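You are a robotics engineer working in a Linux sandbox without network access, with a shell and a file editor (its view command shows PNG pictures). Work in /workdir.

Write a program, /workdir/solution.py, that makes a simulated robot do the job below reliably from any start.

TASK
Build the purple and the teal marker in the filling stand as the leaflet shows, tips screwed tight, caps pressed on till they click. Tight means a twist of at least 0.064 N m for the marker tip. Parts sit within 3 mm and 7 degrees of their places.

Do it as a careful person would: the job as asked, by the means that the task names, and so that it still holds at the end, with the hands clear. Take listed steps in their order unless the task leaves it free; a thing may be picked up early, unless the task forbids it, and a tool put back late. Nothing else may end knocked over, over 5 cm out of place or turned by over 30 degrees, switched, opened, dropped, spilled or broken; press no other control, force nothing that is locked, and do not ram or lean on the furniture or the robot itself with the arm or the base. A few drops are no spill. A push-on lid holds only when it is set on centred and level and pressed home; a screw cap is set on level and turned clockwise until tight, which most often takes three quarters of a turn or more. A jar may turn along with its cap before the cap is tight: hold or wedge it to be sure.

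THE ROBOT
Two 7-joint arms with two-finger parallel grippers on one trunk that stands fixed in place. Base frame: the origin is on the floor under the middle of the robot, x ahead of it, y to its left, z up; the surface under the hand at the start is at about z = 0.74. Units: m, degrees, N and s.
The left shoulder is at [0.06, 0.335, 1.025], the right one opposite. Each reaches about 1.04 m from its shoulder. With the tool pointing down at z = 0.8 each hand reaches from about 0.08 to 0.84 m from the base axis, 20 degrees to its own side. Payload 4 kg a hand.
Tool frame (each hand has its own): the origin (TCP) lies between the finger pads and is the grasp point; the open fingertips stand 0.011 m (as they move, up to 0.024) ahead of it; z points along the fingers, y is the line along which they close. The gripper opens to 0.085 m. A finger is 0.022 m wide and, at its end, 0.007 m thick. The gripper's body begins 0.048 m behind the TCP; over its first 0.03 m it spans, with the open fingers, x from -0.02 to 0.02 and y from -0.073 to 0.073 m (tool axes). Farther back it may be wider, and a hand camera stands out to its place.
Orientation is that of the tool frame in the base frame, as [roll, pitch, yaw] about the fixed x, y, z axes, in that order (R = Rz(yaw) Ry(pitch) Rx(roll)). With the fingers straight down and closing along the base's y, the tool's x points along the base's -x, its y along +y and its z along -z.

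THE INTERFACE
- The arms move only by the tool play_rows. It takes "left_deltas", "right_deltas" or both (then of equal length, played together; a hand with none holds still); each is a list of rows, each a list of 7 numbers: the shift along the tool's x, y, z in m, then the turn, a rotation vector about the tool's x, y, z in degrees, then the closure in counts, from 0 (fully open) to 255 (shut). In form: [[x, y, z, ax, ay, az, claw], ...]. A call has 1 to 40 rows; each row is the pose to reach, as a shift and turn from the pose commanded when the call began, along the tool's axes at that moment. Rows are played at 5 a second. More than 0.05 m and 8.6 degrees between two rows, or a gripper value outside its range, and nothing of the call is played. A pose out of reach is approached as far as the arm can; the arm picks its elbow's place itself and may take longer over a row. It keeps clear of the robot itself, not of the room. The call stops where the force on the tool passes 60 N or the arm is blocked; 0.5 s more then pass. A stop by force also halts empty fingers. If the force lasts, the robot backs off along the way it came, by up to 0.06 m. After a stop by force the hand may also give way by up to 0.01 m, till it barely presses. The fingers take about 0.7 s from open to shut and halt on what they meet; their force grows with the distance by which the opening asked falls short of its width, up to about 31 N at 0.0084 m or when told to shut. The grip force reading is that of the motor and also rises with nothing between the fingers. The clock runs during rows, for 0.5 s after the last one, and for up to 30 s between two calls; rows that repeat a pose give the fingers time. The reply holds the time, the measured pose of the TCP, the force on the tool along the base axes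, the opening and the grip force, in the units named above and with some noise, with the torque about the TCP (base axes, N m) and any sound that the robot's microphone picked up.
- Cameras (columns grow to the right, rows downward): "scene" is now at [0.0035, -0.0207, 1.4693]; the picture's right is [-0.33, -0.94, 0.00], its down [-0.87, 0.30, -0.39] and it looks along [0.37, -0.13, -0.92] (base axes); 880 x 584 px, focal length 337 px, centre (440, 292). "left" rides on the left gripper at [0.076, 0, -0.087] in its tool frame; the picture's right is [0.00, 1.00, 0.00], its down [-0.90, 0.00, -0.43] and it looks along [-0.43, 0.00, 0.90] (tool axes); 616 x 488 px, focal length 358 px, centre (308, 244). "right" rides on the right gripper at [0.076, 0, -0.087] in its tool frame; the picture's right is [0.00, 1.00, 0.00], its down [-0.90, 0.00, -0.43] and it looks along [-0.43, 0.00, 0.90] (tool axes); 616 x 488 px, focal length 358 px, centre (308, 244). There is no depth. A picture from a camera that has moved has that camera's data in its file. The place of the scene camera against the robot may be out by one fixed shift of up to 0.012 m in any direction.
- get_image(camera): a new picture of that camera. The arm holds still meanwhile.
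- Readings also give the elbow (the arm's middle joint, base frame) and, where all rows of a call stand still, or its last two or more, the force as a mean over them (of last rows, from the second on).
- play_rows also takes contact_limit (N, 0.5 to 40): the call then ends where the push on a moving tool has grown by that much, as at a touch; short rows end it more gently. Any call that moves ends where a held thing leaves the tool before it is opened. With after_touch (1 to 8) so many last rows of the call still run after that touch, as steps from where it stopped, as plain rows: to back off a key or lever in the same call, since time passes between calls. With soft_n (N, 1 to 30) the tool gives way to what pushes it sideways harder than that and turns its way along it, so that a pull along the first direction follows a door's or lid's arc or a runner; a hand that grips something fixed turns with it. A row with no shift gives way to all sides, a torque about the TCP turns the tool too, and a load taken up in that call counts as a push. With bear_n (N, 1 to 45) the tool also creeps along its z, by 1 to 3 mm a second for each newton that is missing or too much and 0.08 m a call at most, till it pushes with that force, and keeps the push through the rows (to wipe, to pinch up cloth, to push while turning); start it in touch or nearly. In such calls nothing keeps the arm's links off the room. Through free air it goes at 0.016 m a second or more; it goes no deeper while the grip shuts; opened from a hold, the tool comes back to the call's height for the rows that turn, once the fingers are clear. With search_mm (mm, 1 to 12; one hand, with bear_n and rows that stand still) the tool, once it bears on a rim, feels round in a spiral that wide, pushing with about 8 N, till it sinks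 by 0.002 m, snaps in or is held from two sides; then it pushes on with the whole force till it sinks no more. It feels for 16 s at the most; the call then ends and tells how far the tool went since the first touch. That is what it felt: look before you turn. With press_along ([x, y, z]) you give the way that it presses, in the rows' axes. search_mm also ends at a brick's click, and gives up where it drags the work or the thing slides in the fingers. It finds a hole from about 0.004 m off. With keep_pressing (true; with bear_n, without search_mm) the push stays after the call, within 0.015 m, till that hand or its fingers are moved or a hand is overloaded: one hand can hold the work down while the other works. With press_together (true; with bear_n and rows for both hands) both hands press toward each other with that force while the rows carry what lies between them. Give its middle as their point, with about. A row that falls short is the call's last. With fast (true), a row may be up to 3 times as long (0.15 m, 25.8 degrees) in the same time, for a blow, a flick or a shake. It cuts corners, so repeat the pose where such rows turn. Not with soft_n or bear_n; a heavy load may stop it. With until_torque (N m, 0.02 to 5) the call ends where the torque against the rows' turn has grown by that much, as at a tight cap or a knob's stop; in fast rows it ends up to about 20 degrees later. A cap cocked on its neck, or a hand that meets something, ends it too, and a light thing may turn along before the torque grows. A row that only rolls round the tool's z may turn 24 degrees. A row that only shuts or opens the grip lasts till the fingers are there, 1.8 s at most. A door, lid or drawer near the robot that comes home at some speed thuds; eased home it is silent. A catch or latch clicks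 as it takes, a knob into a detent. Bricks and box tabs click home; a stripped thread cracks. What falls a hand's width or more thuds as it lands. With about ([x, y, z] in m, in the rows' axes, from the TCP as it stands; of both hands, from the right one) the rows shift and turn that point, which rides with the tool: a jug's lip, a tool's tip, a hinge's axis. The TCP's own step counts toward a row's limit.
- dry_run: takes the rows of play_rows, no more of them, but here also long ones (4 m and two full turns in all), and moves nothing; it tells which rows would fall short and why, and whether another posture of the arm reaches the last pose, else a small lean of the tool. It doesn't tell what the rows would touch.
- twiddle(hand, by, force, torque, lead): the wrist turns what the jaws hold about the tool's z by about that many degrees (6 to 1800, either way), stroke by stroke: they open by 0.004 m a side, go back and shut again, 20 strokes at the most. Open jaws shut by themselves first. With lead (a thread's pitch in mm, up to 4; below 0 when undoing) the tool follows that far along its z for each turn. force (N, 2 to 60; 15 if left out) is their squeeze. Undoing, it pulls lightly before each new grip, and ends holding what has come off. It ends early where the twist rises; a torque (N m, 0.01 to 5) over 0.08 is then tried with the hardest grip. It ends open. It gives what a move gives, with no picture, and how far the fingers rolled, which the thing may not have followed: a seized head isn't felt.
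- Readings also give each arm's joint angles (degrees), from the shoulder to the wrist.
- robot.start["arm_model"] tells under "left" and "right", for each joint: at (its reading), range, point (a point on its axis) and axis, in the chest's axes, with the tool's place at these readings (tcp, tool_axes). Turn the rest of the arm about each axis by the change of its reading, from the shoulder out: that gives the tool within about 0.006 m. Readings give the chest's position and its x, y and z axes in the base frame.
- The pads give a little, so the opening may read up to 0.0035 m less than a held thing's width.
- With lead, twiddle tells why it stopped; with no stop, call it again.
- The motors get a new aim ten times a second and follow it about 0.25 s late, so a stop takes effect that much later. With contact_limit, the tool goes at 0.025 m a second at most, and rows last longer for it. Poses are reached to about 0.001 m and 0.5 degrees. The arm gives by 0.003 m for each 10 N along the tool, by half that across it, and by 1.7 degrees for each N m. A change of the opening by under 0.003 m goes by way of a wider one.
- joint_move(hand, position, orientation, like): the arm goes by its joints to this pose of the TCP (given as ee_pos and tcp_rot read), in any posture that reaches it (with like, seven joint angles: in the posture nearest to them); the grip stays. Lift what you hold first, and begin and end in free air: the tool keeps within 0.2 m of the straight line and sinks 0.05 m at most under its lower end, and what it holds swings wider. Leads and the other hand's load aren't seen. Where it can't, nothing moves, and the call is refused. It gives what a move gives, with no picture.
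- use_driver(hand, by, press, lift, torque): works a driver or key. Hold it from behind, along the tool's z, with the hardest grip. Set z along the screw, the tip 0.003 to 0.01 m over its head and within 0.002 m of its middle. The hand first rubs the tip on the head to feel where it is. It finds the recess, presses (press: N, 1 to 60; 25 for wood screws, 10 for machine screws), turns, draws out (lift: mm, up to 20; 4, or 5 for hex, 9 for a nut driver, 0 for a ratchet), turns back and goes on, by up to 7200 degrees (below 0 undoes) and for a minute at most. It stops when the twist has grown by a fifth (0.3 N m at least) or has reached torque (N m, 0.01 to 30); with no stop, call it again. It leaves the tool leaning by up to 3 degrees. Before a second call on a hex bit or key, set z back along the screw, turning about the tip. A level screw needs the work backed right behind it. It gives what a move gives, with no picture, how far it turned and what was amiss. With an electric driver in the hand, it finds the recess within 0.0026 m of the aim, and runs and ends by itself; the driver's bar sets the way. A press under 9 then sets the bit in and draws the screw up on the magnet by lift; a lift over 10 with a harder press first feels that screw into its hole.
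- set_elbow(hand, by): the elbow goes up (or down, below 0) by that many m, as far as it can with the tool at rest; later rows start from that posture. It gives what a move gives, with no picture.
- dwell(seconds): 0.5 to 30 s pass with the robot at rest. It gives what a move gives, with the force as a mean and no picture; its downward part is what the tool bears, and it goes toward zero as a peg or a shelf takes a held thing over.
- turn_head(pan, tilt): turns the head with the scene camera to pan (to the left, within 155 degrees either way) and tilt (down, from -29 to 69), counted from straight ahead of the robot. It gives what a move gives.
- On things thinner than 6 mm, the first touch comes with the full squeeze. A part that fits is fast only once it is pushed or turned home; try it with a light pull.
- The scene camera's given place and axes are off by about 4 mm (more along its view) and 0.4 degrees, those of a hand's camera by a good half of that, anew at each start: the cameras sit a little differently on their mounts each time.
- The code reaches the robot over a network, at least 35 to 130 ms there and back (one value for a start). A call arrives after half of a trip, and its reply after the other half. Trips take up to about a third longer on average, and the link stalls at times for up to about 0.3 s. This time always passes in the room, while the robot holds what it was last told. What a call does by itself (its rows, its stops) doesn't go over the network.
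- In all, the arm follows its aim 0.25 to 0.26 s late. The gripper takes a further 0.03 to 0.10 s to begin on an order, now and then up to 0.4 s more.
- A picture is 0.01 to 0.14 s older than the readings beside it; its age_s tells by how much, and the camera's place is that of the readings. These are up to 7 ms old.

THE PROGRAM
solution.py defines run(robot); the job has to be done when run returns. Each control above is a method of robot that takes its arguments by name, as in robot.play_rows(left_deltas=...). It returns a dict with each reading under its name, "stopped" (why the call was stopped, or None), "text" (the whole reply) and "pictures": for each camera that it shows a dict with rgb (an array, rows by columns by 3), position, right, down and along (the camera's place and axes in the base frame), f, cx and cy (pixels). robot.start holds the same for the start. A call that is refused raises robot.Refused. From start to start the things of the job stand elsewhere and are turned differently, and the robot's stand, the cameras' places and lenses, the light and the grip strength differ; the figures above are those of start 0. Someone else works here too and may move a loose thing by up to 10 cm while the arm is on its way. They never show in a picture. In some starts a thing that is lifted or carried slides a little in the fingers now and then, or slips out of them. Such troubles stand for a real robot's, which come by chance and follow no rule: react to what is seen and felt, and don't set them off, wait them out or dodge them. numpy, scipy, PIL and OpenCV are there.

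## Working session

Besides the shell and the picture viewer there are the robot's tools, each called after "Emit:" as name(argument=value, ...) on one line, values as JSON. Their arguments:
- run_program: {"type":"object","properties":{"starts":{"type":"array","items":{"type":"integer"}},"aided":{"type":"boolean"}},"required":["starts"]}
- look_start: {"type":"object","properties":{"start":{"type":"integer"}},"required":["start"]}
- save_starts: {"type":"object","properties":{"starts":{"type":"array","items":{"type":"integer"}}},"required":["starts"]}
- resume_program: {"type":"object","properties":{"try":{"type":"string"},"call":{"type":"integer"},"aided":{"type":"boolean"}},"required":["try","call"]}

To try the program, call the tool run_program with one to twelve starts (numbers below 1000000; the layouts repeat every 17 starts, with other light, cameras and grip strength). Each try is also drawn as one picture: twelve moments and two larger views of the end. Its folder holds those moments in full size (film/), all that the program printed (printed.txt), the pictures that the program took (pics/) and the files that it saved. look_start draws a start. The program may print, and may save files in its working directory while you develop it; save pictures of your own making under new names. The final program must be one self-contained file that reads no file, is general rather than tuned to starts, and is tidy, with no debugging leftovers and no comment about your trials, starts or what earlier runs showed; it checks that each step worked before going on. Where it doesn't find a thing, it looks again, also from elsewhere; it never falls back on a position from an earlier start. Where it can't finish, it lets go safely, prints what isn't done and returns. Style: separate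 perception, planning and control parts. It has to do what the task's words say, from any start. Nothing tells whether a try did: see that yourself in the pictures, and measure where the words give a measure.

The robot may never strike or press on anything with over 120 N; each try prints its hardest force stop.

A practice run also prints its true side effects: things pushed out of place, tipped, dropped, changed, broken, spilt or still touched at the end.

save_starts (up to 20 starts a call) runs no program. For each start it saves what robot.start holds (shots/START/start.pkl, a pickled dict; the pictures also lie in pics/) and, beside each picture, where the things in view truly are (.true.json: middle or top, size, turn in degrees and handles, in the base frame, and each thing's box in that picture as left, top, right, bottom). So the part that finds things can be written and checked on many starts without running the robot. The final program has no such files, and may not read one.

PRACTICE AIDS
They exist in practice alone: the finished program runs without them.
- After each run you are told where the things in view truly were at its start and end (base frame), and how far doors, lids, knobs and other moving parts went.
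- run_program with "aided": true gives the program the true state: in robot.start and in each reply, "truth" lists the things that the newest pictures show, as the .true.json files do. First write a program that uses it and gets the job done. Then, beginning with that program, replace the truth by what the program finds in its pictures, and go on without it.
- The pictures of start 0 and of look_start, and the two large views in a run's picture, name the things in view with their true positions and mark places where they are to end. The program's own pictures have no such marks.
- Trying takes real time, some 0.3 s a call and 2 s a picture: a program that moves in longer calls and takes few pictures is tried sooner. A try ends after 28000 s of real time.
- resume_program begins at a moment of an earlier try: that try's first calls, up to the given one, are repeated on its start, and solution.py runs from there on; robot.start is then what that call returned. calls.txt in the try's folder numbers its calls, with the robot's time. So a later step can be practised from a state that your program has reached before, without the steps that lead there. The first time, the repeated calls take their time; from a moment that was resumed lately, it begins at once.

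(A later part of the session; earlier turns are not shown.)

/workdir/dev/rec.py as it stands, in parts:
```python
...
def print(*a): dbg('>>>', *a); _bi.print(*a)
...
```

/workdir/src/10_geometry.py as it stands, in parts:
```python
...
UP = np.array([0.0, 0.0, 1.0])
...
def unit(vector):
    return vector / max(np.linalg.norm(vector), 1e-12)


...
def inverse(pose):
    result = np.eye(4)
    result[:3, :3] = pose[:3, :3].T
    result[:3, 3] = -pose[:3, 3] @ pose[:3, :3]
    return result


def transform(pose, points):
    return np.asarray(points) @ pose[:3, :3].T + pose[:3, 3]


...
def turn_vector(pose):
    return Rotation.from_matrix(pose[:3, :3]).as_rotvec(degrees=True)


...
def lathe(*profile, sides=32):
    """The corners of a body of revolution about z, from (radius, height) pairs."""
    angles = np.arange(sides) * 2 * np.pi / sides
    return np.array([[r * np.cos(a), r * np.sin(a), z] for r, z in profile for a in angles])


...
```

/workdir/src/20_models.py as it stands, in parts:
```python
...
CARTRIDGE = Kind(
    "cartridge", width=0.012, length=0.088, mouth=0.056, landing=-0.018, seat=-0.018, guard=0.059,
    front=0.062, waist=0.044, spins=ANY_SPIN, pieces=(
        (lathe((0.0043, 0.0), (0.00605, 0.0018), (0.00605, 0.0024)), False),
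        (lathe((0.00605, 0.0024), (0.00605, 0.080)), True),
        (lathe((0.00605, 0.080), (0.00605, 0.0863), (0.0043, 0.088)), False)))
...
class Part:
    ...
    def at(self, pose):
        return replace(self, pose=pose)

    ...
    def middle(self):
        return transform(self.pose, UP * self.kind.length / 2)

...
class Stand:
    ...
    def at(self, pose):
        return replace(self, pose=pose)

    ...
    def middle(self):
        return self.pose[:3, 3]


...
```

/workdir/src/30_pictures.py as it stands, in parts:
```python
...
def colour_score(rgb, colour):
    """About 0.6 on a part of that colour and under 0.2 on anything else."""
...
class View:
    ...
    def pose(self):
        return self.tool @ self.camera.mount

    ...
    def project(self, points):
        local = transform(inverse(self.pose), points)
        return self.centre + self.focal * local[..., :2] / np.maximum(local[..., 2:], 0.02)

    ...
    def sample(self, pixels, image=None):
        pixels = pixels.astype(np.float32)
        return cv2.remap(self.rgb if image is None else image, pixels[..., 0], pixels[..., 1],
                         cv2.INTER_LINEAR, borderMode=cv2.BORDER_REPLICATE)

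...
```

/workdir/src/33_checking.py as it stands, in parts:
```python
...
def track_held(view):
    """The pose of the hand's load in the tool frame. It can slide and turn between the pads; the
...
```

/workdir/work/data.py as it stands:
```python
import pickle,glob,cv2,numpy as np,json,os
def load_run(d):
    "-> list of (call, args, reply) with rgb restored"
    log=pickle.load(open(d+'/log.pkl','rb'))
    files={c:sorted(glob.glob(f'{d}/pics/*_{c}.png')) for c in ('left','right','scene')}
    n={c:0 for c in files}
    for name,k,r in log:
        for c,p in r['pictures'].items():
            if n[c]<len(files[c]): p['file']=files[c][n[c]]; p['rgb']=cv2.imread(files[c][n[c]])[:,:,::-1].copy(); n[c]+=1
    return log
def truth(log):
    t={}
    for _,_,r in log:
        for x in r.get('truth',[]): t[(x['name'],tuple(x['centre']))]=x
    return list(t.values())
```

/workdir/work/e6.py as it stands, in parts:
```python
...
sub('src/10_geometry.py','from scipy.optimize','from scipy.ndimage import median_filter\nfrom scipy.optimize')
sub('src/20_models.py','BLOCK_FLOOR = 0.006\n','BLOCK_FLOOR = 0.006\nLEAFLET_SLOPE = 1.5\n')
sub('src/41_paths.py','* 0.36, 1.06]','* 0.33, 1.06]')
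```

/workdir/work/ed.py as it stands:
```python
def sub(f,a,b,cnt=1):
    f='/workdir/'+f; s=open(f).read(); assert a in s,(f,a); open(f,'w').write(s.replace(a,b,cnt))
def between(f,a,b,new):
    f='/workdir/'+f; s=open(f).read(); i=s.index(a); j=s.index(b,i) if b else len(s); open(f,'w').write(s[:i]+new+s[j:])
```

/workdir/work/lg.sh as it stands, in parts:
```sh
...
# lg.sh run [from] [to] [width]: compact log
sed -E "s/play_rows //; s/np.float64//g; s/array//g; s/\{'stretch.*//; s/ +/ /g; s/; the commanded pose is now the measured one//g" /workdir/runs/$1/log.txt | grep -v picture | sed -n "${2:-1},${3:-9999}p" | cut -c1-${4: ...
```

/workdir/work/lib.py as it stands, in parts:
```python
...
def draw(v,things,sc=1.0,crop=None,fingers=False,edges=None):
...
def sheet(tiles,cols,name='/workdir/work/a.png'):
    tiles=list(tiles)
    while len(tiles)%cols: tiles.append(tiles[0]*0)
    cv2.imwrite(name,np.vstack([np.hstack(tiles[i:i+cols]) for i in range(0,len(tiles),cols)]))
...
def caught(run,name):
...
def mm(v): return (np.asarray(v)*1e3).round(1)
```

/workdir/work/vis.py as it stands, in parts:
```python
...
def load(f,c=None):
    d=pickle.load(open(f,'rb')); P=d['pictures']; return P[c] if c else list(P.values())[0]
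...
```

```bash
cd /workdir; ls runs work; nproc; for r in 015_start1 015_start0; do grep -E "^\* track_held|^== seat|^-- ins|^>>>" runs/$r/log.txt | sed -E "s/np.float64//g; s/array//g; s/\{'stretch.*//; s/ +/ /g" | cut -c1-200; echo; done
```

```text
runs:
002_start0
003_start0
004_start0
005_start0
006_start0
007_start0
008_start0
009_start0
010_start0
011_start0
012_start1
012_start10
012_start11
012_start12
012_start2
012_start3
012_start4
012_start5
012_start6
012_start7
012_start8
012_start9
013_start1
014_start1
015_start0
015_start1

work:
a.png
b.png
base.py
build.sh
c.png
c1.py
core0.py
d.png
data.py
e1.py
e2.py
e3.py
e4.py
e5.py
e6.py
e7.py
e8.py
ed.py
leaf0.png
lg.sh
lib.py
mont.py
mount0.npy
p1.py
p2.py
pr.sh
replay.py
sc0.png
sc1.png
sc2.png
t1.py
t10.py
t11.py
t12.py
t13.py
t14.py
t15.py
t16.py
t17.py
t18.py
t19.py
t2.py
t20.py
t3.py
t4.py
t5.py
t6.py
t7.py
t8.py
t9.py
vis.py
2
== seat cost 1.4 right teal barrel tool [497.1 91.2 806.7] yaw -85 tilt 55 lean 55 spin 270 lying False 
* track_held (1.0s) ('foot', ([-37.9, -0. , 49.4]), 'moved', ([-0.3, -0. , -0.2]), ([ 0. , -0. , 0.1]), ([0.72, 0.71, 0.66]), 'TRUE-EST [ 0.4 -0.3 -1.1] tilt 0/0')
* track_held (1.0s) ('foot', ([-38.4, -0. , 49.8]), 'moved', ([-0.4, 0. , 0.4]), ([ 0. , -0.7, 0. ]), ([0.7, 0.7, 0.7]), 'TRUE-EST [ 0.5 0.3 -1.3] tilt 0/1')
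-- insert goal [497.3 90.9 807.1] off [ 0.2 0.2 33.2]
-- inserted off [-0.9 -0.8 -0.5]
== seat cost 0.6 right purple barrel tool [398.3 100.3 806.2] yaw 5 tilt 55 lean -55 spin 0 lying False 
* track_held (1.0s) ('foot', ([38.2, -0.1, 47.8]), 'moved', ([-0.2, -0.1, 0. ]), ([-0., -0., -0.]), ([0.85, 0.86, 0.66]), 'TRUE-EST [ 0.5 0.1 -0.3] tilt 0/0')
* track_held (1.0s) ('foot', ([38.2, -0. , 47.9]), 'moved', ([0., 0., 0.]), ([-0.1, 0. , 0. ]), ([0.91, 0.9 , 0.67]), 'TRUE-EST [-0. -0.3 -0.4] tilt 0/0')
-- insert goal [398.3 100.5 806.1] off [ 0.2 -0.1 32.2]
-- inserted off [ 0.4 -0.3 0.7]
== seat cost 0.0 right purple cartridge tool [412.8 102.9 862.6] yaw 155 tilt 12 lean 12 spin 150 lying False 
* track_held (0.8s) ('foot', ([-18.2, 0.3, 86.8]), 'moved', ([-2. , 0.3, -0. ]), ([-0.1, -0.8, -0. ]), ([0.46, 0.6 , 0.78]), 'TRUE-EST [ 1.4 -0.3 -0.4] tilt 0/1')
* track_held (0.7s) ('foot', ([-16.1, 0.4, 87.1]), 'moved', ([2.1, 0.1, 0.3]), ([-0.1, 1.5, -0. ]), ([0.58, 0.57, 0.77]), 'TRUE-EST [ 0.5 0.3 -1.3] tilt 1/2')
-- insert goal [413.5 102.5 862.6] off [ 0.1 0.1 61.9]
-- inserted off [-0.6 -0.1 -1.2]
== seat cost 0.0 right teal cartridge tool [490.5 111.5 863.2] yaw 155 tilt 24 lean 24 spin 150 lying False 
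* track_held (0.6s) ('foot', ([-48.8, 0.1, 79.3]), 'moved', ([-17. , 0.1, -3.6]), ([ 0. , -10.5, 0. ]), ([0.48, 0.54, 0.72]), 'TRUE-EST [10.4 -0.7 -1.1] tilt 1/11')
== seat cost 0.0 right teal cartridge tool [495.4 104.2 862.8] yaw -85 tilt 35 lean 35 spin 270 lying False 
* track_held (0.6s) ('foot', ([-35.4, -0. , 87.2]), 'moved', ([13.4, -0.2, 7.9]), ([ 0. , 10.3, 0. ]), ([0.39, 0.56, 0.74]), 'TRUE-EST [ 3.7 -0.6 -4.6] tilt 11/10')
== seat cost 0.0 right teal cartridge tool [491.4 111.2 863.2] yaw 155 tilt 25 lean 25 spin 150 lying False 
* track_held (0.6s) ('foot', ([-49.3, 0.1, 79.6]), 'moved', ([-13.9, 0.1, -7.6]), ([ -0. , -10.3, -0. ]), ([0.42, 0.54, 0.77]), 'TRUE-EST [10.8 -0.2 -1.7] tilt 0/10')
== seat cost 0.0 right teal cartridge tool [495.4 104.3 862.8] yaw -85 tilt 35 lean 35 spin 270 lying False 
* track_held (0.6s) ('foot', ([-35.8, -0. , 87.4]), 'moved', ([13.5, -0.1, 7.9]), ([ 0. , 10.2, 0. ]), ([0.36, 0.54, 0.69]), 'TRUE-EST [ 3.5 0.2 -5. ] tilt 11/10')
== seat cost 0.0 right teal cartridge tool [491.6 111.1 863.2] yaw 155 tilt 25 lean 25 spin 150 lying False 
* track_held (0.6s) ('foot', ([-49.5, -0. , 79.8]), 'moved', ([-13.8, 0. , -7.6]), ([ 0. , -10.2, 0. ]), ([0.43, 0.54, 0.82]), 'TRUE-EST [11.1 -0.7 -2. ] tilt 0/10')
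== seat cost 0.0 right teal cartridge tool [495.4 104.4 862.8] yaw -85 tilt 35 lean 35 spin 270 lying False 
* track_held (0.6s) ('foot', ([-34.2, 0. , 84.4]), 'moved', ([15.4, 0. , 4.6]), ([ 0. , 10.2, 0. ]), ([0.37, 0.51, 0.75]), 'TRUE-EST [ 1.6 0.1 -2.3] tilt 10/10')
== seat cost 0.0 right teal cartridge tool [491.4 111.3 863.2] yaw 155 tilt 25 lean 25 spin 150 lying False 
* track_held (0.6s) ('foot', ([-49.2, 0. , 79. ]), 'moved', ([-15.1, -0. , -5.4]), ([ 0. , -10.3, 0. ]), ([0.44, 0.53, 0.72]), 'TRUE-EST [ 9.9 -0.2 -0.9] tilt 0/10')
== seat cost 0.0 right teal cartridge tool [495.3 104.5 862.8] yaw -85 tilt 35 lean 35 spin 270 lying False 
* track_held (0.6s) ('foot', ([-36. , -0. , 87.2]), 'moved', ([13.2, -0. , 8.2]), ([-0. , 10.2, -0. ]), ([0.37, 0.55, 0.69]), 'TRUE-EST [ 3.5 -0.2 -4.8] tilt 11/10')
== seat cost 0.0 right teal cartridge tool [491.8 111.1 863.2] yaw 155 tilt 25 lean 25 spin 150 lying False 
* track_held (0.6s) ('foot', ([-50.2, -0. , 79.9]), 'moved', ([-14.2, 0. , -7.3]), ([ -0. , -10.3, -0. ]), ([0.43, 0.54, 0.71]), 'TRUE-EST [10.9 0.1 -1.4] tilt 0/10')
== seat cost 0.0 right teal cartridge tool [495.3 104.6 862.7] yaw -85 tilt 35 lean 35 spin 270 lying False 
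* track_held (0.6s) ('foot', ([-36.6, -0.1, 87.9]), 'moved', ([13.6, -0.1, 8. ]), ([-0. , 10.4, -0. ]), ([0.36, 0.53, 0.76]), 'TRUE-EST [ 3.7 0.2 -5.7] tilt 10/10')
== seat cost 0.0 right teal cartridge tool [492. 110.9 863.2] yaw 155 tilt 25 lean 25 spin 150 lying False 
* track_held (0.6s) ('foot', ([-50.3, -0. , 80. ]), 'moved', ([-13.7, 0. , -7.9]), ([ 0. , -10.3, 0. ]), ([0.41, 0.52, 0.75]), 'TRUE-EST [11. -0.4 -1.4] tilt 0/10')
== seat cost 0.0 right teal cartridge tool [495.4 104.7 862.8] yaw -85 tilt 35 lean 35 spin 270 lying False 
* track_held (0.6s) ('foot', ([-34.2, 0. , 83.4]), 'moved', ([16.2, 0. , 3.5]), ([ 0. , 10.4, 0. ]), ([0.35, 0.55, 0.86]), 'TRUE-EST [ 0.8 0.1 -1.3] tilt 11/10')
== seat cost 0.0 right teal cartridge tool [491.8 111.1 863.2] yaw 155 tilt 25 lean 25 spin 150 lying False 
* track_held (0.7s) ('foot', ([-35.5, -0. , 85.1]), 'moved', ([-1.4, -0. , 1.7]), ([ 0., -0., 0.]), ([0.44, 0.43, 0.79]), 'TRUE-EST [ 2.5 -0.2 -3.2] tilt 1/0')
* track_held (0.6s) ('foot', ([-51.2, -0. , 79.2]), 'moved', ([-15.6, -0. , -5.9]), ([ 0. , -10.7, 0. ]), ([0.46, 0.52, 0.84]), 'TRUE-EST [11.1 0.6 -1. ] tilt 0/11')
== seat cost 0.0 right teal cartridge tool [495.1 105.1 862.7] yaw -86 tilt 35 lean 35 spin 270 lying False 
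* track_held (0.6s) ('foot', ([-34.2, 0. , 83.2]), 'moved', ([17., 0., 4.]), ([-0. , 10.7, -0. ]), ([0.39, 0.53, 0.87]), 'TRUE-EST [ 0.6 -0.4 -1.6] tilt 11/11')
== seat cost 0.0 right teal cartridge tool [491.8 111.1 863.2] yaw 154 tilt 25 lean 25 spin 150 lying False 
* track_held (0.6s) ('foot', ([-34.4, 0.1, 85.9]), 'moved', ([-0.2, 0.1, 2.7]), ([-0.1, 1.1, -0. ]), ([0.43, 0.46, 0.72]), 'TRUE-EST [ 1.7 -0.1 -3.9] tilt 0/1')
* track_held (0.6s) ('foot', ([-35.3, 0.2, 87.4]), 'moved', ([-0.9, 0.1, 1.5]), ([-0.1, 0.2, -0. ]), ([0.5 , 0.48, 0.75]), 'TRUE-EST [ 2.6 -0.4 -4.7] tilt 0/0')
-- insert goal [493.4 110.4 863.2] off [-0.2 0. 66.7]
-- inserted off [-0.7 0. 0.3]
== seat cost 0.0 right purple tip tool [415.2 101.7 857.4] yaw 140 tilt 0 lean -0 spin 135 lying False 
* track_held (1.2s) ('foot', ([-0.3, 0.2, 28.8]), 'moved', ([-0.1, 0.2, 0.2]), ([-0.1, -0. , 0. ]), ([0.76, 0.75, 0.75]), 'TRUE-EST [ 0.4 0.3 -0.7] tilt 0/0')
* track_held (1.2s) ('foot', ([-0.4, 0.2, 28.9]), 'moved', ([-0.1, 0. , 0.2]), ([-0.1, -0. , 0. ]), ([0.71, 0.7 , 0.8 ]), 'TRUE-EST [ 0.4 -0.3 -1.4] tilt 0/0')
-- insert goal [415.6 101.5 857.8] off [ 0.2 -0.3 5.7]
-- inserted off [-3.8 1.2 -0.5]
== seat cost 0.0 right teal tip tool [496.2 106.2 860.4] yaw 125 tilt 12 lean -12 spin 120 lying False 
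>>> teal tip: it slipped out of the fingers
== seat cost 0.5 right teal tip tool [504.5 94.1 856.6] yaw -55 tilt 55 lean 55 spin 300 lying False 
* track_held (1.0s) ('foot', ([-13.1, 0.1, 30. ]), 'moved', ([-0. , 0.1, 0. ]), ([0., 0., 0.]), ([0.49, 0.5 , 0.68]), 'TRUE-EST [ 0.8 -0.4 -1.1] tilt 0/0')
* track_held (0.9s) ('foot', ([-14.3, 0. , 30.2]), 'moved', ([-1.2, -0. , 0.2]), ([ 0. , -0.9, 0.1]), ([0.39, 0.39, 0.65]), 'TRUE-EST [ 1.3 -0.2 -1.3] tilt 0/1')
-- insert goal [503.9 93.9 857.5] off [-0.2 0.4 7. ]
-- inserted off [-0.1 -0.3 -0.6]
== seat cost 0.0 right purple cap tool [411.6 103.6 884.2] yaw 153 tilt 12 lean 12 spin 150 lying False 
* track_held (0.8s) ('foot', ([-4.7, 0.1, 30.3]), 'moved', ([-0.6, 0.1, -2.4]), ([-0.1, 0.2, -0. ]), ([0.27, 0.72, 0.73]), 'TRUE-EST [ 0.8 -0.2 -1. ] tilt 0/0')
* track_held (0.7s) ('foot', ([-4.5, 0.2, 30.2]), 'moved', ([ 0.2, 0. , -0.1]), ([-0., 0., -0.]), ([0.77, 0.77, 0.68]), 'TRUE-EST [ 0.2 0.1 -1.8] tilt 0/0')
-- insert goal [412.5 103. 881.9] off [-0.3 -0.1 10.2]
-- inserted off [ 0.7 0.4 -0.3]
== seat cost 0.0 right teal cap tool [489.8 109.6 885. ] yaw 153 tilt 24 lean 24 spin 150 lying False 
* track_held (0.7s) ('foot', ([-9.2, 0.1, 32.8]), 'moved', ([-0.1, 0.1, -0.1]), ([0., 0., 0.]), ([0.84, 0.84, 0.84]), 'TRUE-EST [-0.4 -0.1 -0.6] tilt 0/0')
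* track_held (0.6s) ('foot', ([-9.2, 0.1, 32.8]), 'moved', ([ 0., 0., -0.]), ([ 0., -0., 0.]), ([0.83, 0.83, 0.79]), 'TRUE-EST [ 0.1 -0.1 -0.8] tilt 0/0')
>>> teal cap: the stand is not where it was
== seat cost 0.0 right teal cap tool [489.7 109.4 884.9] yaw 153 tilt 24 lean 24 spin 150 lying False 
* track_held (0.6s) ('foot', ([-9.9, 0.1, 32.1]), 'moved', ([-0.8, -0. , -0.7]), ([0. , 0.1, 0. ]), ([0.46, 0.82, 0.84]), 'TRUE-EST [ 0.1 -0.5 -0.6] tilt 0/0')
* track_held (0.6s) ('foot', ([-9.9, 0.1, 32.1]), 'moved', ([ 0., -0., 0.]), ([0. , 0.1, 0. ]), ([0.83, 0.82, 0.83]), 'TRUE-EST [ 0.1 -0.1 -0.6] tilt 0/0')
-- insert goal [490.8 108.3 884.6] off [ 0. 0.4 10.7]
-- inserted off [1.2 0.8 0.5]
>>> Both markers are built.

* track_held (1.0s) ('foot', ([-35. , 0.1, 37.7]), 'moved', ([1.7, 0.1, 4.3]), ([-0. , 3.2, -0. ]), ([0.7 , 0.73, 0.56]), 'TRUE-EST [-0.9 -0.3 -2.8] tilt 90/87')
* track_held (1.0s) ('foot', ([-34.7, 0.1, 37.5]), 'moved', ([ 0.2, 0. , -0.2]), ([-0. , 0.1, -0. ]), ([0.78, 0.77, 0.57]), 'TRUE-EST [-1.3 -0.5 -2.8] tilt 93/90')
== seat cost 0.4 right teal barrel tool [370.4 78.9 807.1] yaw -2 tilt 55 lean -55 spin 180 lying False 
* track_held (0.9s) ('foot', ([38.7, -0.2, 48.8]), 'moved', ([ 0.1, -0.2, 0.1]), ([ 0. , -0.2, -0.1]), ([0.92, 0.92, 0.6 ]), 'TRUE-EST [ 0.2 0. -0.5] tilt 0/0')
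* track_held (0.9s) ('foot', ([38.3, -0.2, 49.2]), 'moved', ([-0.4, 0. , 0.5]), ([-0. , -0.5, 0. ]), ([0.87, 0.87, 0.58]), 'TRUE-EST [ 0.6 -0.1 -0.9] tilt 0/1')
-- insert goal [370.4 79.1 807.4] off [-0.2 0.5 32.9]
-- inserted off [-3.2 -7.9 0.1]
== seat cost 1.9 left purple barrel tool [465. 56.7 806.4] yaw -88 tilt 55 lean 55 spin 90 lying False 
* track_held (1.0s) ('foot', ([-36.4, 0.1, 49.9]), 'moved', ([1.5, 0.1, 1.4]), ([-0.1, 1.9, -0. ]), ([0.6 , 0.61, 0.78]), 'TRUE-EST [ 0.7 -0. -1.2] tilt 0/2')
* track_held (1.0s) ('foot', ([-36.5, 0.1, 49.9]), 'moved', ([-0., -0., 0.]), ([-0., 0., 0.]), ([0.65, 0.65, 0.81]), 'TRUE-EST [-0.1 0.6 -1.5] tilt 2/0')
-- insert goal [464.6 55.8 806.7] off [ 0.8 0.4 32.9]
-- inserted off [0.5 2.9 5. ]
>>> purple barrel: it does not go in
== seat cost 1.7 left purple barrel tool [465.1 56.1 806.7] yaw -88 tilt 53 lean 53 spin 90 lying False 
* track_held (1.0s) ('foot', ([-38.6, 0. , 48.4]), 'moved', ([-2.1, -0.1, -1.6]), ([ 0. , -2. , 0.1]), ([0.61, 0.67, 0.67]), 'TRUE-EST [ 0.7 -0.5 -0.7] tilt 2/2')
* track_held (1.0s) ('foot', ([-38.6, 0. , 48.3]), 'moved', ([-0., -0., -0.]), ([-0., -0., 0.]), ([0.67, 0.66, 0.67]), 'TRUE-EST [ 1.2 -0.3 -0.8] tilt 0/0')
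-- insert goal [464.9 56. 806.8] off [ 0.1 0.2 33.1]
-- inserted off [-0.5 0.3 0.7]
== seat cost 0.0 left purple cartridge tool [462.6 72.5 862.7] yaw -149 tilt 12 lean 12 spin 30 lying False 
* track_held (0.7s) ('foot', ([-17.5, 0.3, 86.3]), 'moved', ([-1.2, 0.3, -0.8]), ([-0.2, -1.2, -0. ]), ([0.66, 0.7 , 0.72]), 'TRUE-EST [ 1. -0.1 -0.3] tilt 0/1')
* track_held (0.7s) ('foot', ([-17.2, 0.3, 85.5]), 'moved', ([ 0.4, -0. , -0.8]), ([-0. , -0.2, -0. ]), ([0.69, 0.68, 0.65]), 'TRUE-EST [ 1. -0.3 0.4] tilt 1/0')
-- insert goal [461.6 72.2 862.9] off [ 0. 0.3 61.1]
-- inserted off [-1.1 -0.1 -4. ]
== seat cost 0.0 left teal cartridge tool [382.2 70.8 862.7] yaw -149 tilt 12 lean 12 spin 30 lying False 
* track_held (0.8s) ('foot', ([-17.6, -0. , 86.3]), 'moved', ([-1.2, -0. , -0.9]), ([ 0. , -1.1, 0. ]), ([0.66, 0.69, 0.76]), 'TRUE-EST [ 1.1 -0.3 0.4] tilt 0/2')
* track_held (0.7s) ('foot', ([-17.6, -0. , 86.3]), 'moved', ([-0., 0., -0.]), ([-0., -0., 0.]), ([0.69, 0.69, 0.71]), 'TRUE-EST [ 1.2 0.1 -0.2] tilt 1/0')
-- insert goal [382.2 70.7 862.8] off [-0.7 0.3 61.2]
-- inserted off [ 0.6 -0.1 0.1]
== seat cost 0.0 left teal tip tool [382. 70.8 859.7] yaw -149 tilt 12 lean 12 spin 30 lying False 
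* track_held (1.1s) ('foot', ([-4. , 0. , 31.3]), 'moved', ([-0.6, 0. , 0.6]), ([-0.1, 0.2, -0. ]), ([0.64, 0.67, 0.75]), 'TRUE-EST [ 0.7 -0. -0.9] tilt 0/0')
* track_held (1.0s) ('foot', ([-3.9, 0. , 31.5]), 'moved', ([0.1, 0. , 0.1]), ([-0. , 0.3, -0. ]), ([0.56, 0.56, 0.71]), 'TRUE-EST [ 1.2 0.1 -1.5] tilt 0/0')
-- insert goal [382.3 71.3 860.6] off [0.6 0.5 7.4]
-- inserted off [ 0.2 0.1 -0.2]
== seat cost 0.1 left purple tip tool [463.8 79.2 860.7] yaw 91 tilt 24 lean 24 spin 270 lying False 
* track_held (0.9s) ('foot', ([-8. , 0.1, 30.4]), 'moved', ([ 0. , 0.1, -0. ]), ([-0. , -0.4, -0. ]), ([0.57, 0.63, 0.76]), 'TRUE-EST [ 0.2 -0.2 -0.2] tilt 0/0')
* track_held (1.0s) ('foot', ([-7.9, 0.1, 30.4]), 'moved', ([ 0.1, 0. , -0.1]), ([-0. , 0.1, -0. ]), ([0.66, 0.65, 0.77]), 'TRUE-EST [ 0.5 -0.3 -0. ] tilt 0/0')
-- insert goal [464.3 79. 860.6] off [-0.1 -0.2 6.8]
-- inserted off [0.1 1.5 0.3]
== seat cost 0.0 left purple cap tool [461.5 73.4 885.1] yaw -170 tilt 12 lean 12 spin 15 lying False 
* track_held (0.7s) ('foot', ([-5.1, 0. , 32.5]), 'moved', ([ 0.2, 0. , -0.1]), ([0., 0., 0.]), ([0.74, 0.74, 0.76]), 'TRUE-EST [ 0.4 -0.4 -0.7] tilt 0/0')
* track_held (0.6s) ('foot', ([-5. , 0.1, 32.5]), 'moved', ([ 0.1, 0. , -0. ]), ([0., 0., 0.]), ([0.74, 0.74, 0.77]), 'TRUE-EST [ 0.3 0.7 -0.6] tilt 1/0')
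-- insert goal [461.1 74. 884.9] off [-0.2 0. 10.2]
-- inserted off [ 1.4 -0.6 -0.1]
== seat cost 0.2 left teal cap tool [384.1 85.7 885.6] yaw 85 tilt 24 lean 24 spin 270 lying False 
* track_held (0.6s) ('foot', ([-9.2, 0. , 32.4]), 'moved', ([ 0.3, 0. , -0.8]), ([-0. , 0.1, -0. ]), ([0.75, 0.78, 0.91]), 'TRUE-EST [0.2 0. 0.3] tilt 0/0')
* track_held (0.6s) ('foot', ([-9.2, 0.1, 32.4]), 'moved', ([-0., 0., 0.]), ([-0., 0., 0.]), ([0.8 , 0.8 , 0.87]), 'TRUE-EST [0. 0.3 0.2] tilt 1/0')
-- insert goal [384. 85.4 884.8] off [ 0.2 -0.2 10.6]
-- inserted off [0.2 0.2 0.7]
>>> Both markers are built.
```

```bash
cd /workdir/work; cat > t21.py <<'E'
from lib import *
C=[c for c in caught('015_start1','track_held') if c[1][0].load.kind is CARTRIDGE]
C0=[c for c in caught('015_start0','track_held') if c[1][0].load.kind is CARTRIDGE]
tiles=[]
for i,(v,),r in [C[0],C[2],C[3],C[-1],C0[0],C0[3]]:
    p=v.load.at(v.tool@v.load.pose); q=r.at(v.tool@r.pose)
    c=v.project(p.middle())
    tiles+= [draw(v,[],420,(c,90))]
sheet(tiles,3)
E
python t21.py
```

```text
(no output)
```

View /workdir/work/a.png

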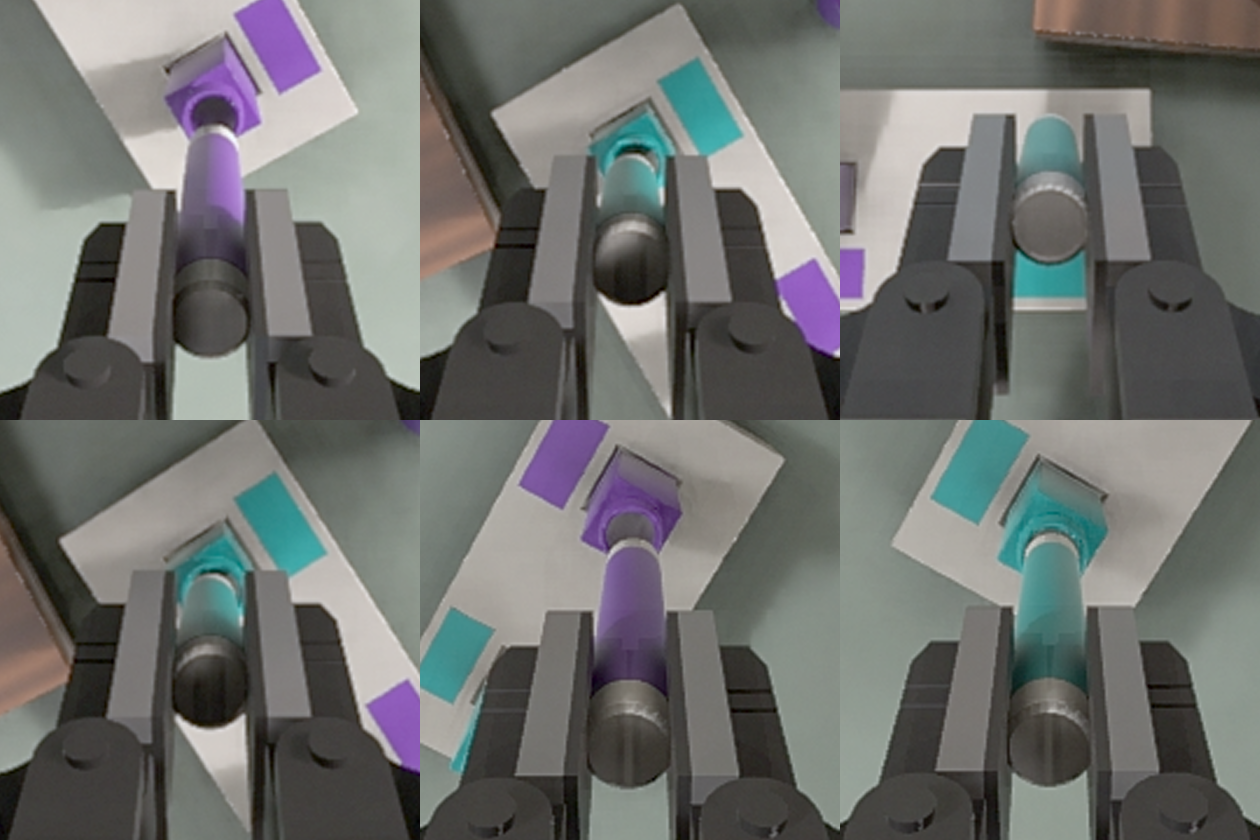

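```bash
cd /workdir/work; cat > t21.py <<'E'
from lib import *
C=[c for c in caught('015_start1','track_held') if c[1][0].load.kind is CARTRIDGE]
C0=[c for c in caught('015_start0','track_held') if c[1][0].load.kind is CARTRIDGE]
tiles=[];t2=[]
for i,(v,),r in [C[0],C[2],C0[0],C0[2]]:
    p=v.load.at(v.tool@v.load.pose); q=r.at(v.tool@r.pose)
    c=v.project(p.pose[:3,3])
    tiles+= [draw(v,[],350,(c,25))]; t2+=[draw(v,[p],350,(c,25))]
sheet(tiles+t2,4)
E
python t21.py
```

```text
(no output)
```

View /workdir/work/a.png

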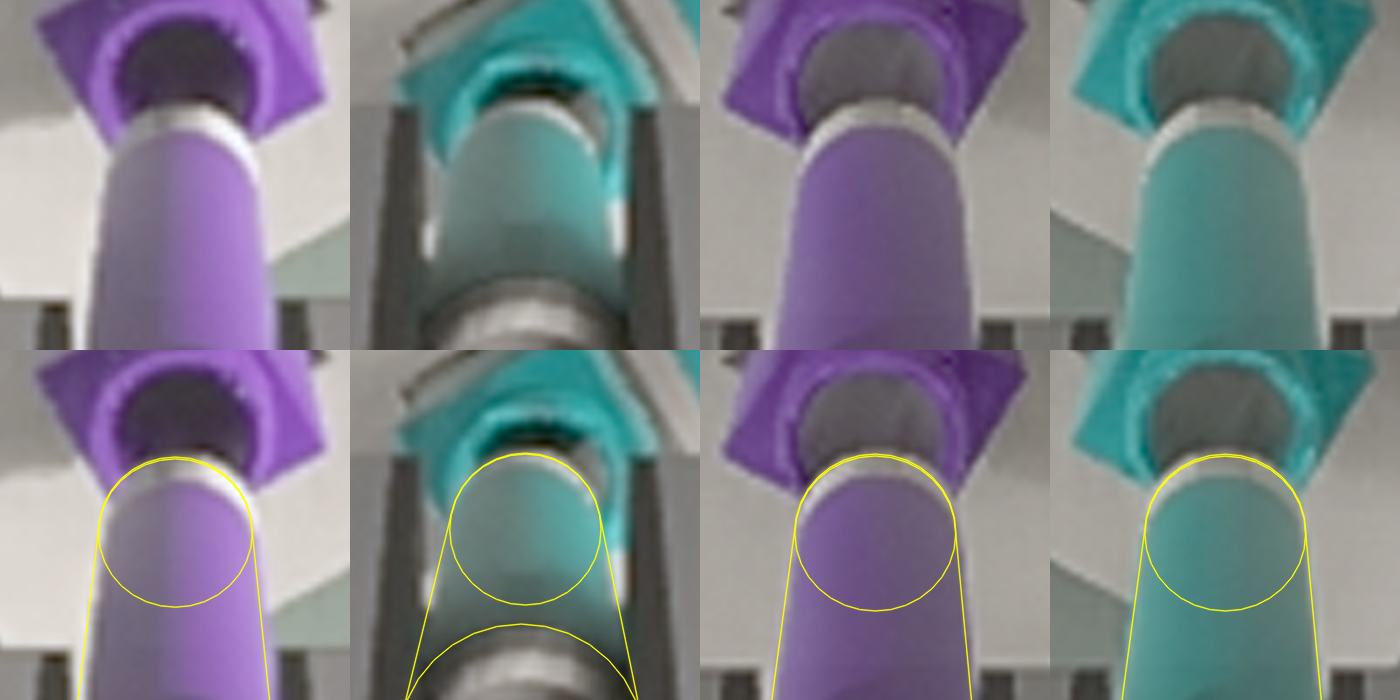

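```bash
cd /workdir/work; cat > t22.py <<'E'
from lib import *
# profile along the cartridge's near surface line, as a function of the height along the axis
for run in ('015_start1','015_start0'):
  C=[c for c in caught(run,'track_held') if c[1][0].load.kind is CARTRIDGE]
  for i,(v,),r in (C[0],C[2]):
    p=v.load.at(v.tool@v.load.pose)
    cam=transform(inverse(p.pose),v.pose[:3,3]); d=unit(cam*[1,1,0])
    hs=np.arange(-0.004,0.016,0.001)
    px=v.project(transform(p.pose,d*0.00605+hs[:,None]*UP))
    rgb=v.sample(px[None])[0]
    print(run,i,'px/mm',np.linalg.norm(px[1]-px[0]).round(2)); print('  score',colour_score(rgb,p.colour).round(2)); print('  lum',rgb.mean(1).round(0))
    hs=np.arange(0.074,0.092,0.001)
    px=v.project(transform(p.pose,d*0.00605+hs[:,None]*UP)); rgb=v.sample(px[None])[0]
    print('  top score',colour_score(rgb,p.colour).round(2)); print('  lum',rgb.mean(1).round(0))
E
python t22.py; python -c "
from PIL import Image; print(Image.open('/workdir/work/leaf0.png').size)"
```

```text
015_start1 83 px/mm 0.41
  score [ 0.26  0.24  0.22  0.18  0.07 -0.   -0.03 -0.05 -0.05 -0.06 -0.04  0.05  0.11  0.18  0.27  0.33  0.38  0.4   0.41  0.41]
  lum [ 28.  28.  29.  31.  41.  51.  68.  85.  96. 102. 107. 111. 112.  99.  85.  83.  81.  83.  86.  87.]
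  top score [ 0.22  0.22  0.21  0.21  0.23  0.22  0.21  0.14 -0.02 -0.17 -0.2  -0.2  -0.19 -0.17 -0.16 -0.25 -0.23 -0.22]
  lum [32. 31. 32. 31. 31. 32. 31. 24. 44. 43. 42. 44. 44. 45. 47. 38. 40. 42.]
015_start1 103 px/mm 0.18
  score [-0.03 -0.01 -0.    0.01  0.01  0.02  0.03  0.04  0.05  0.05  0.07  0.09  0.11  0.14  0.17  0.19  0.22  0.26  0.29  0.32]
  lum [ 24.  33.  42.  51.  61.  73.  85.  97. 109. 121. 114. 109. 102.  96.  89.  86.  82.  79.  75.  73.]
  top score [ 0.23  0.22  0.2   0.19  0.17  0.13  0.09  0.06  0.02 -0.   -0.02 -0.05 -0.07 -0.04 -0.04 -0.03 -0.03 -0.03]
  lum [ 42.  42.  41.  41.  39.  38.  36.  42.  53.  56.  55.  60.  66.  91. 115. 134. 146. 156.]
015_start0 141 px/mm 0.44
  score [ 0.07  0.05  0.   -0.05 -0.1  -0.13 -0.15 -0.16 -0.15 -0.13 -0.07  0.02  0.13  0.23  0.31  0.36  0.4   0.41  0.42  0.43]
  lum [42. 41. 40. 40. 53. 65. 74. 83. 87. 89. 89. 86. 78. 66. 60. 62. 63. 63. 62. 62.]
  top score [ 0.46  0.48  0.48  0.48  0.46  0.32 -0.08 -0.27 -0.29 -0.27 -0.26 -0.26 -0.21 -0.23 -0.19 -0.13 -0.26 -0.26]
  lum [ 29.  29.  31.  32.  31.  30.  73.  67.  69.  70.  79.  83.  97.  86. 100. 132.  53.  42.]
015_start0 168 px/mm 0.44
  score [ 0.07  0.06  0.02 -0.01 -0.01 -0.02 -0.02 -0.03 -0.01  0.    0.04  0.08  0.15  0.24  0.31  0.37  0.39  0.4   0.41  0.42]
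  lum [40. 39. 39. 41. 55. 70. 75. 79. 84. 89. 92. 93. 85. 72. 67. 67. 67. 68. 67. 67.]
  top score [ 0.49  0.49  0.5   0.52  0.51  0.39  0.12 -0.04 -0.07 -0.07 -0.07 -0.06 -0.06 -0.04 -0.06 -0.04 -0.02 -0.12]
  lum [29. 30. 30. 29. 30. 30. 47. 60. 60. 62. 65. 70. 73. 76. 68. 81. 98. 33.]
(1440, 960)
```

View /workdir/work/leaf0.png

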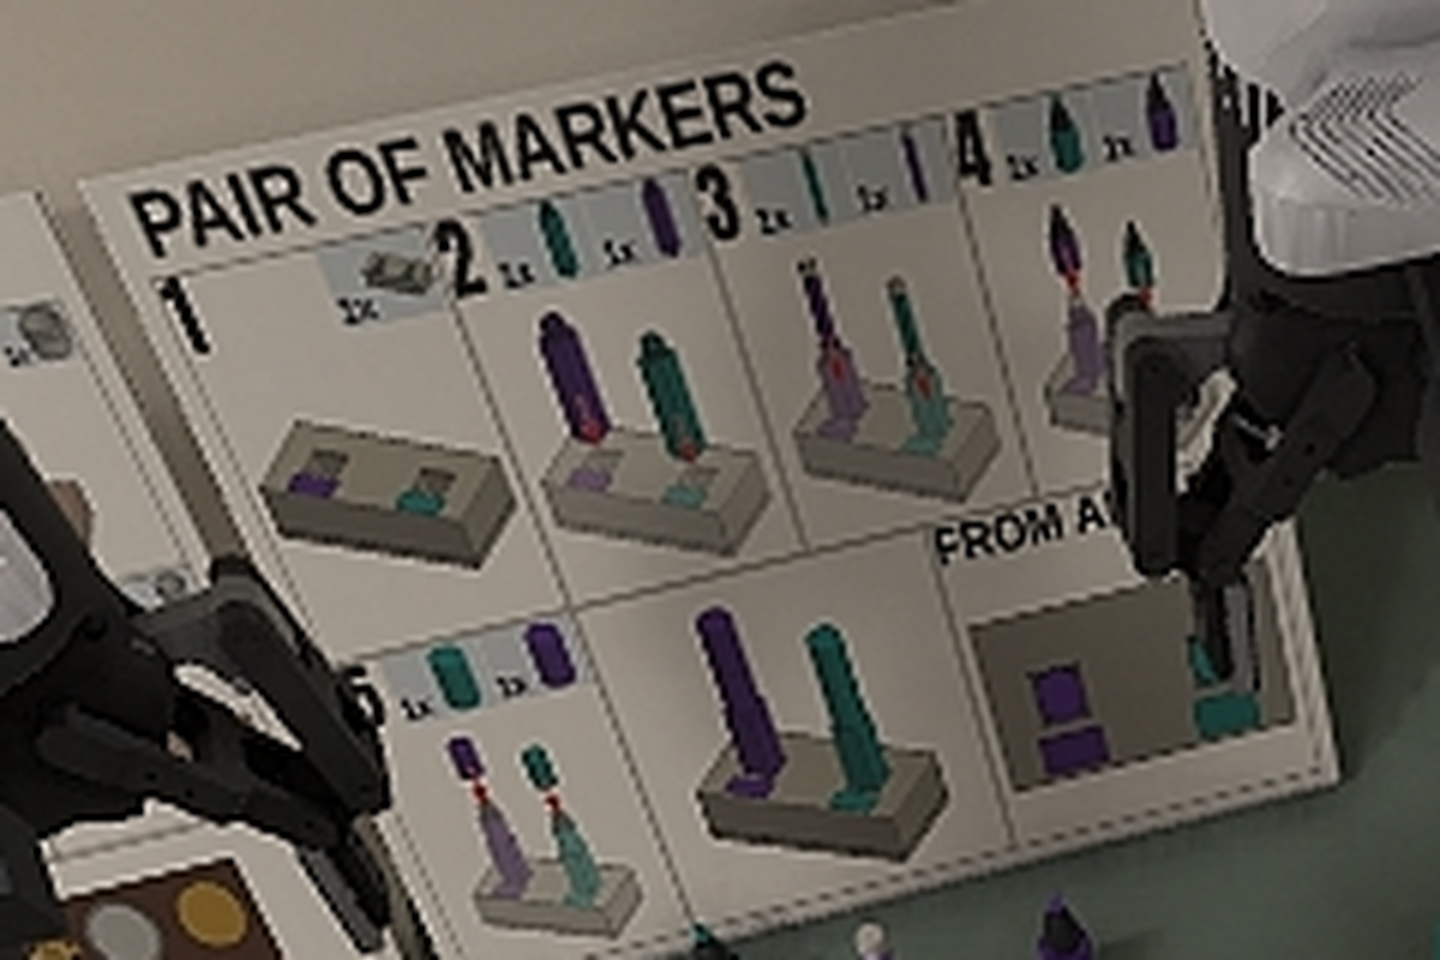

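```bash
cd /workdir/work; python - <<'E'
from ed import *
sub('src/20_models.py','''        (lathe((0.0043, 0.0), (0.00605, 0.0018), (0.00605, 0.0024)), False),
        (lathe((0.00605, 0.0024), (0.00605, 0.080)), True),''','''        (lathe((0.0043, 0.0), (0.00605, 0.0017), (0.00605, 0.008)), False),
        (lathe((0.00605, 0.008), (0.00605, 0.080)), True),''')
E
cat > t23.py <<'E'
from lib import *
import sys
for run in ('015_start1','015_start0'):
  base={}
  for i,(v,),r in caught(run,'track_held'):
    if v.load.kind.name not in sys.argv[1:]: continue
    k=v.load.key
    if k not in base or abs(v.load.pose[0,2]-base[k].pose[0,2])>0.4: base[k]=v.load
    v.load=base[k]; v.__dict__.pop('fingers',None)
    h=track_held(v)
    print(run,i,v.load,h and (mm(h.pose[:3,3]-v.load.pose[:3,3]), turn_vector(h.pose@inverse(v.load.pose)).round(1)), np.round(np.hstack(track_held.info),2))
E
python t23.py cartridge barrel
```

```text
015_start1 35 teal barrel (array([-0.3, -0. , -0.2]), array([ 0. , -0. ,  0.1])) [0.72 0.71 0.66]
015_start1 37 teal barrel (array([-0.6,  0. ,  0. ]), array([ 0. , -0.7,  0. ])) [0.72 0.7  0.71]
015_start1 61 purple barrel (array([-0.2, -0.1,  0. ]), array([-0., -0., -0.])) [0.85 0.86 0.66]
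015_start1 63 purple barrel (array([-0.2, -0. ,  0.1]), array([-0., -0.,  0.])) [0.89 0.9  0.69]
015_start1 83 purple cartridge (array([-0.6,  0.3,  0.5]), array([-0.1,  0.3, -0. ])) [0.47 0.6  0.66]
015_start1 85 purple cartridge (array([-0.1,  0.2, -0.3]), array([-0.1,  0.2, -0. ])) [0.44 0.57 0.71]
015_start1 103 teal cartridge (array([-16.9,   0.1,  -3.7]), array([  0. , -10.6,   0. ])) [0.44 0.54 0.72]
015_start1 106 teal cartridge (array([-2.5,  0. ,  3.4]), array([ 0. , -0.1,  0. ])) [0.58 0.56 0.73]
015_start1 109 teal cartridge (array([0.1, 0.1, 0.1]), array([-0.,  0., -0.])) [0.46 0.46 0.63]
015_start1 112 teal cartridge (array([-0.3,  0.1, -0.1]), array([ 0. , -0.1,  0. ])) [0.55 0.57 0.67]
015_start1 115 teal cartridge (array([-17.3,   0.1,  -3.8]), array([  0. , -10.6,   0. ])) [0.45 0.51 0.75]
015_start1 118 teal cartridge (array([-0.3,  0.1, -0.2]), array([ 0. , -0.1,  0. ])) [0.51 0.57 0.72]
015_start1 121 teal cartridge (array([-17.3,   0.1,  -4. ]), array([  0. , -10.7,   0. ])) [0.48 0.51 0.69]
015_start1 124 teal cartridge (array([-3.9,  0.1,  5. ]), array([-0. ,  0.1, -0. ])) [0.49 0.53 0.76]
015_start1 127 teal cartridge (array([-18. ,   0.1,  -3.3]), array([  0. , -10.7,   0. ])) [0.46 0.5  0.65]
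015_start1 130 teal cartridge (array([-1.5,  0.1,  0.2]), array([ 0. , -0.4,  0. ])) [0.45 0.56 0.74]
015_start1 133 teal cartridge (array([-18.2,   0.1,  -3.4]), array([  0. , -10.8,   0. ])) [0.46 0.48 0.73]
015_start1 136 teal cartridge (array([-4. ,  0. ,  3.8]), array([-0. , -0.1, -0. ])) [0.36 0.57 0.73]
015_start1 139 teal cartridge (array([-3.7,  0.1,  2.4]), array([ 0. , -0.3,  0. ])) [0.4  0.4  0.77]
015_start1 141 teal cartridge (array([ 0. ,  0.1, -0.9]), array([0. , 0.1, 0. ])) [0.44 0.46 0.58]
015_start1 144 teal cartridge (array([-1.8,  0.1,  0.5]), array([ 0., -0.,  0.])) [0.33 0.58 0.68]
015_start1 147 teal cartridge (array([10.8,  0.1,  4.5]), array([0. , 8.8, 0. ])) [0.41 0.47 0.6 ]
015_start1 150 teal cartridge (array([-19.6,   0.1,  -3.6]), array([  0. , -11.1,   0. ])) [0.43 0.51 0.73]
015_start0 37 teal barrel (array([1.7, 0.1, 4.3]), array([-0. ,  3.2, -0. ])) [0.7  0.73 0.56]
015_start0 39 teal barrel (array([2.2, 0.1, 3.9]), array([-0. ,  3.5, -0.1])) [0.75 0.75 0.61]
015_start0 55 teal barrel (array([ 0.1, -0.2,  0.1]), array([ 0. , -0.2, -0.1])) [0.92 0.92 0.6 ]
015_start0 59 teal barrel (array([-0.1, -0. ,  0.2]), array([ 0. , -0.1, -0. ])) [0.87 0.88 0.55]
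015_start0 94 purple barrel (array([1.5, 0.1, 1.4]), array([-0.1,  1.9, -0. ])) [0.6  0.61 0.78]
015_start0 96 purple barrel (array([ 1.4, -0. ,  1.5]), array([-0. ,  1.9,  0.1])) [0.56 0.62 0.8 ]
015_start0 120 purple barrel (array([-0.5, -0. , -0.3]), array([-0. ,  0. ,  0.1])) [0.57 0.69 0.67]
015_start0 123 purple barrel (array([-0.6,  0. , -0.2]), array([-0. , -0. ,  0.1])) [0.54 0.65 0.67]
015_start0 141 purple cartridge (array([0.1, 0.3, 0.1]), array([-0.1, -0. , -0. ])) [0.7  0.73 0.7 ]
015_start0 144 purple cartridge (array([0.1, 0.2, 0.1]), array([-0.1,  0. , -0. ])) [0.66 0.69 0.64]
015_start0 168 teal cartridge (array([-0. , -0.1, -0. ]), array([0., 0., 0.])) [0.71 0.71 0.64]
015_start0 173 teal cartridge (array([ 0.,  0., -0.]), array([0., 0., 0.])) [0.7  0.7  0.68]
```

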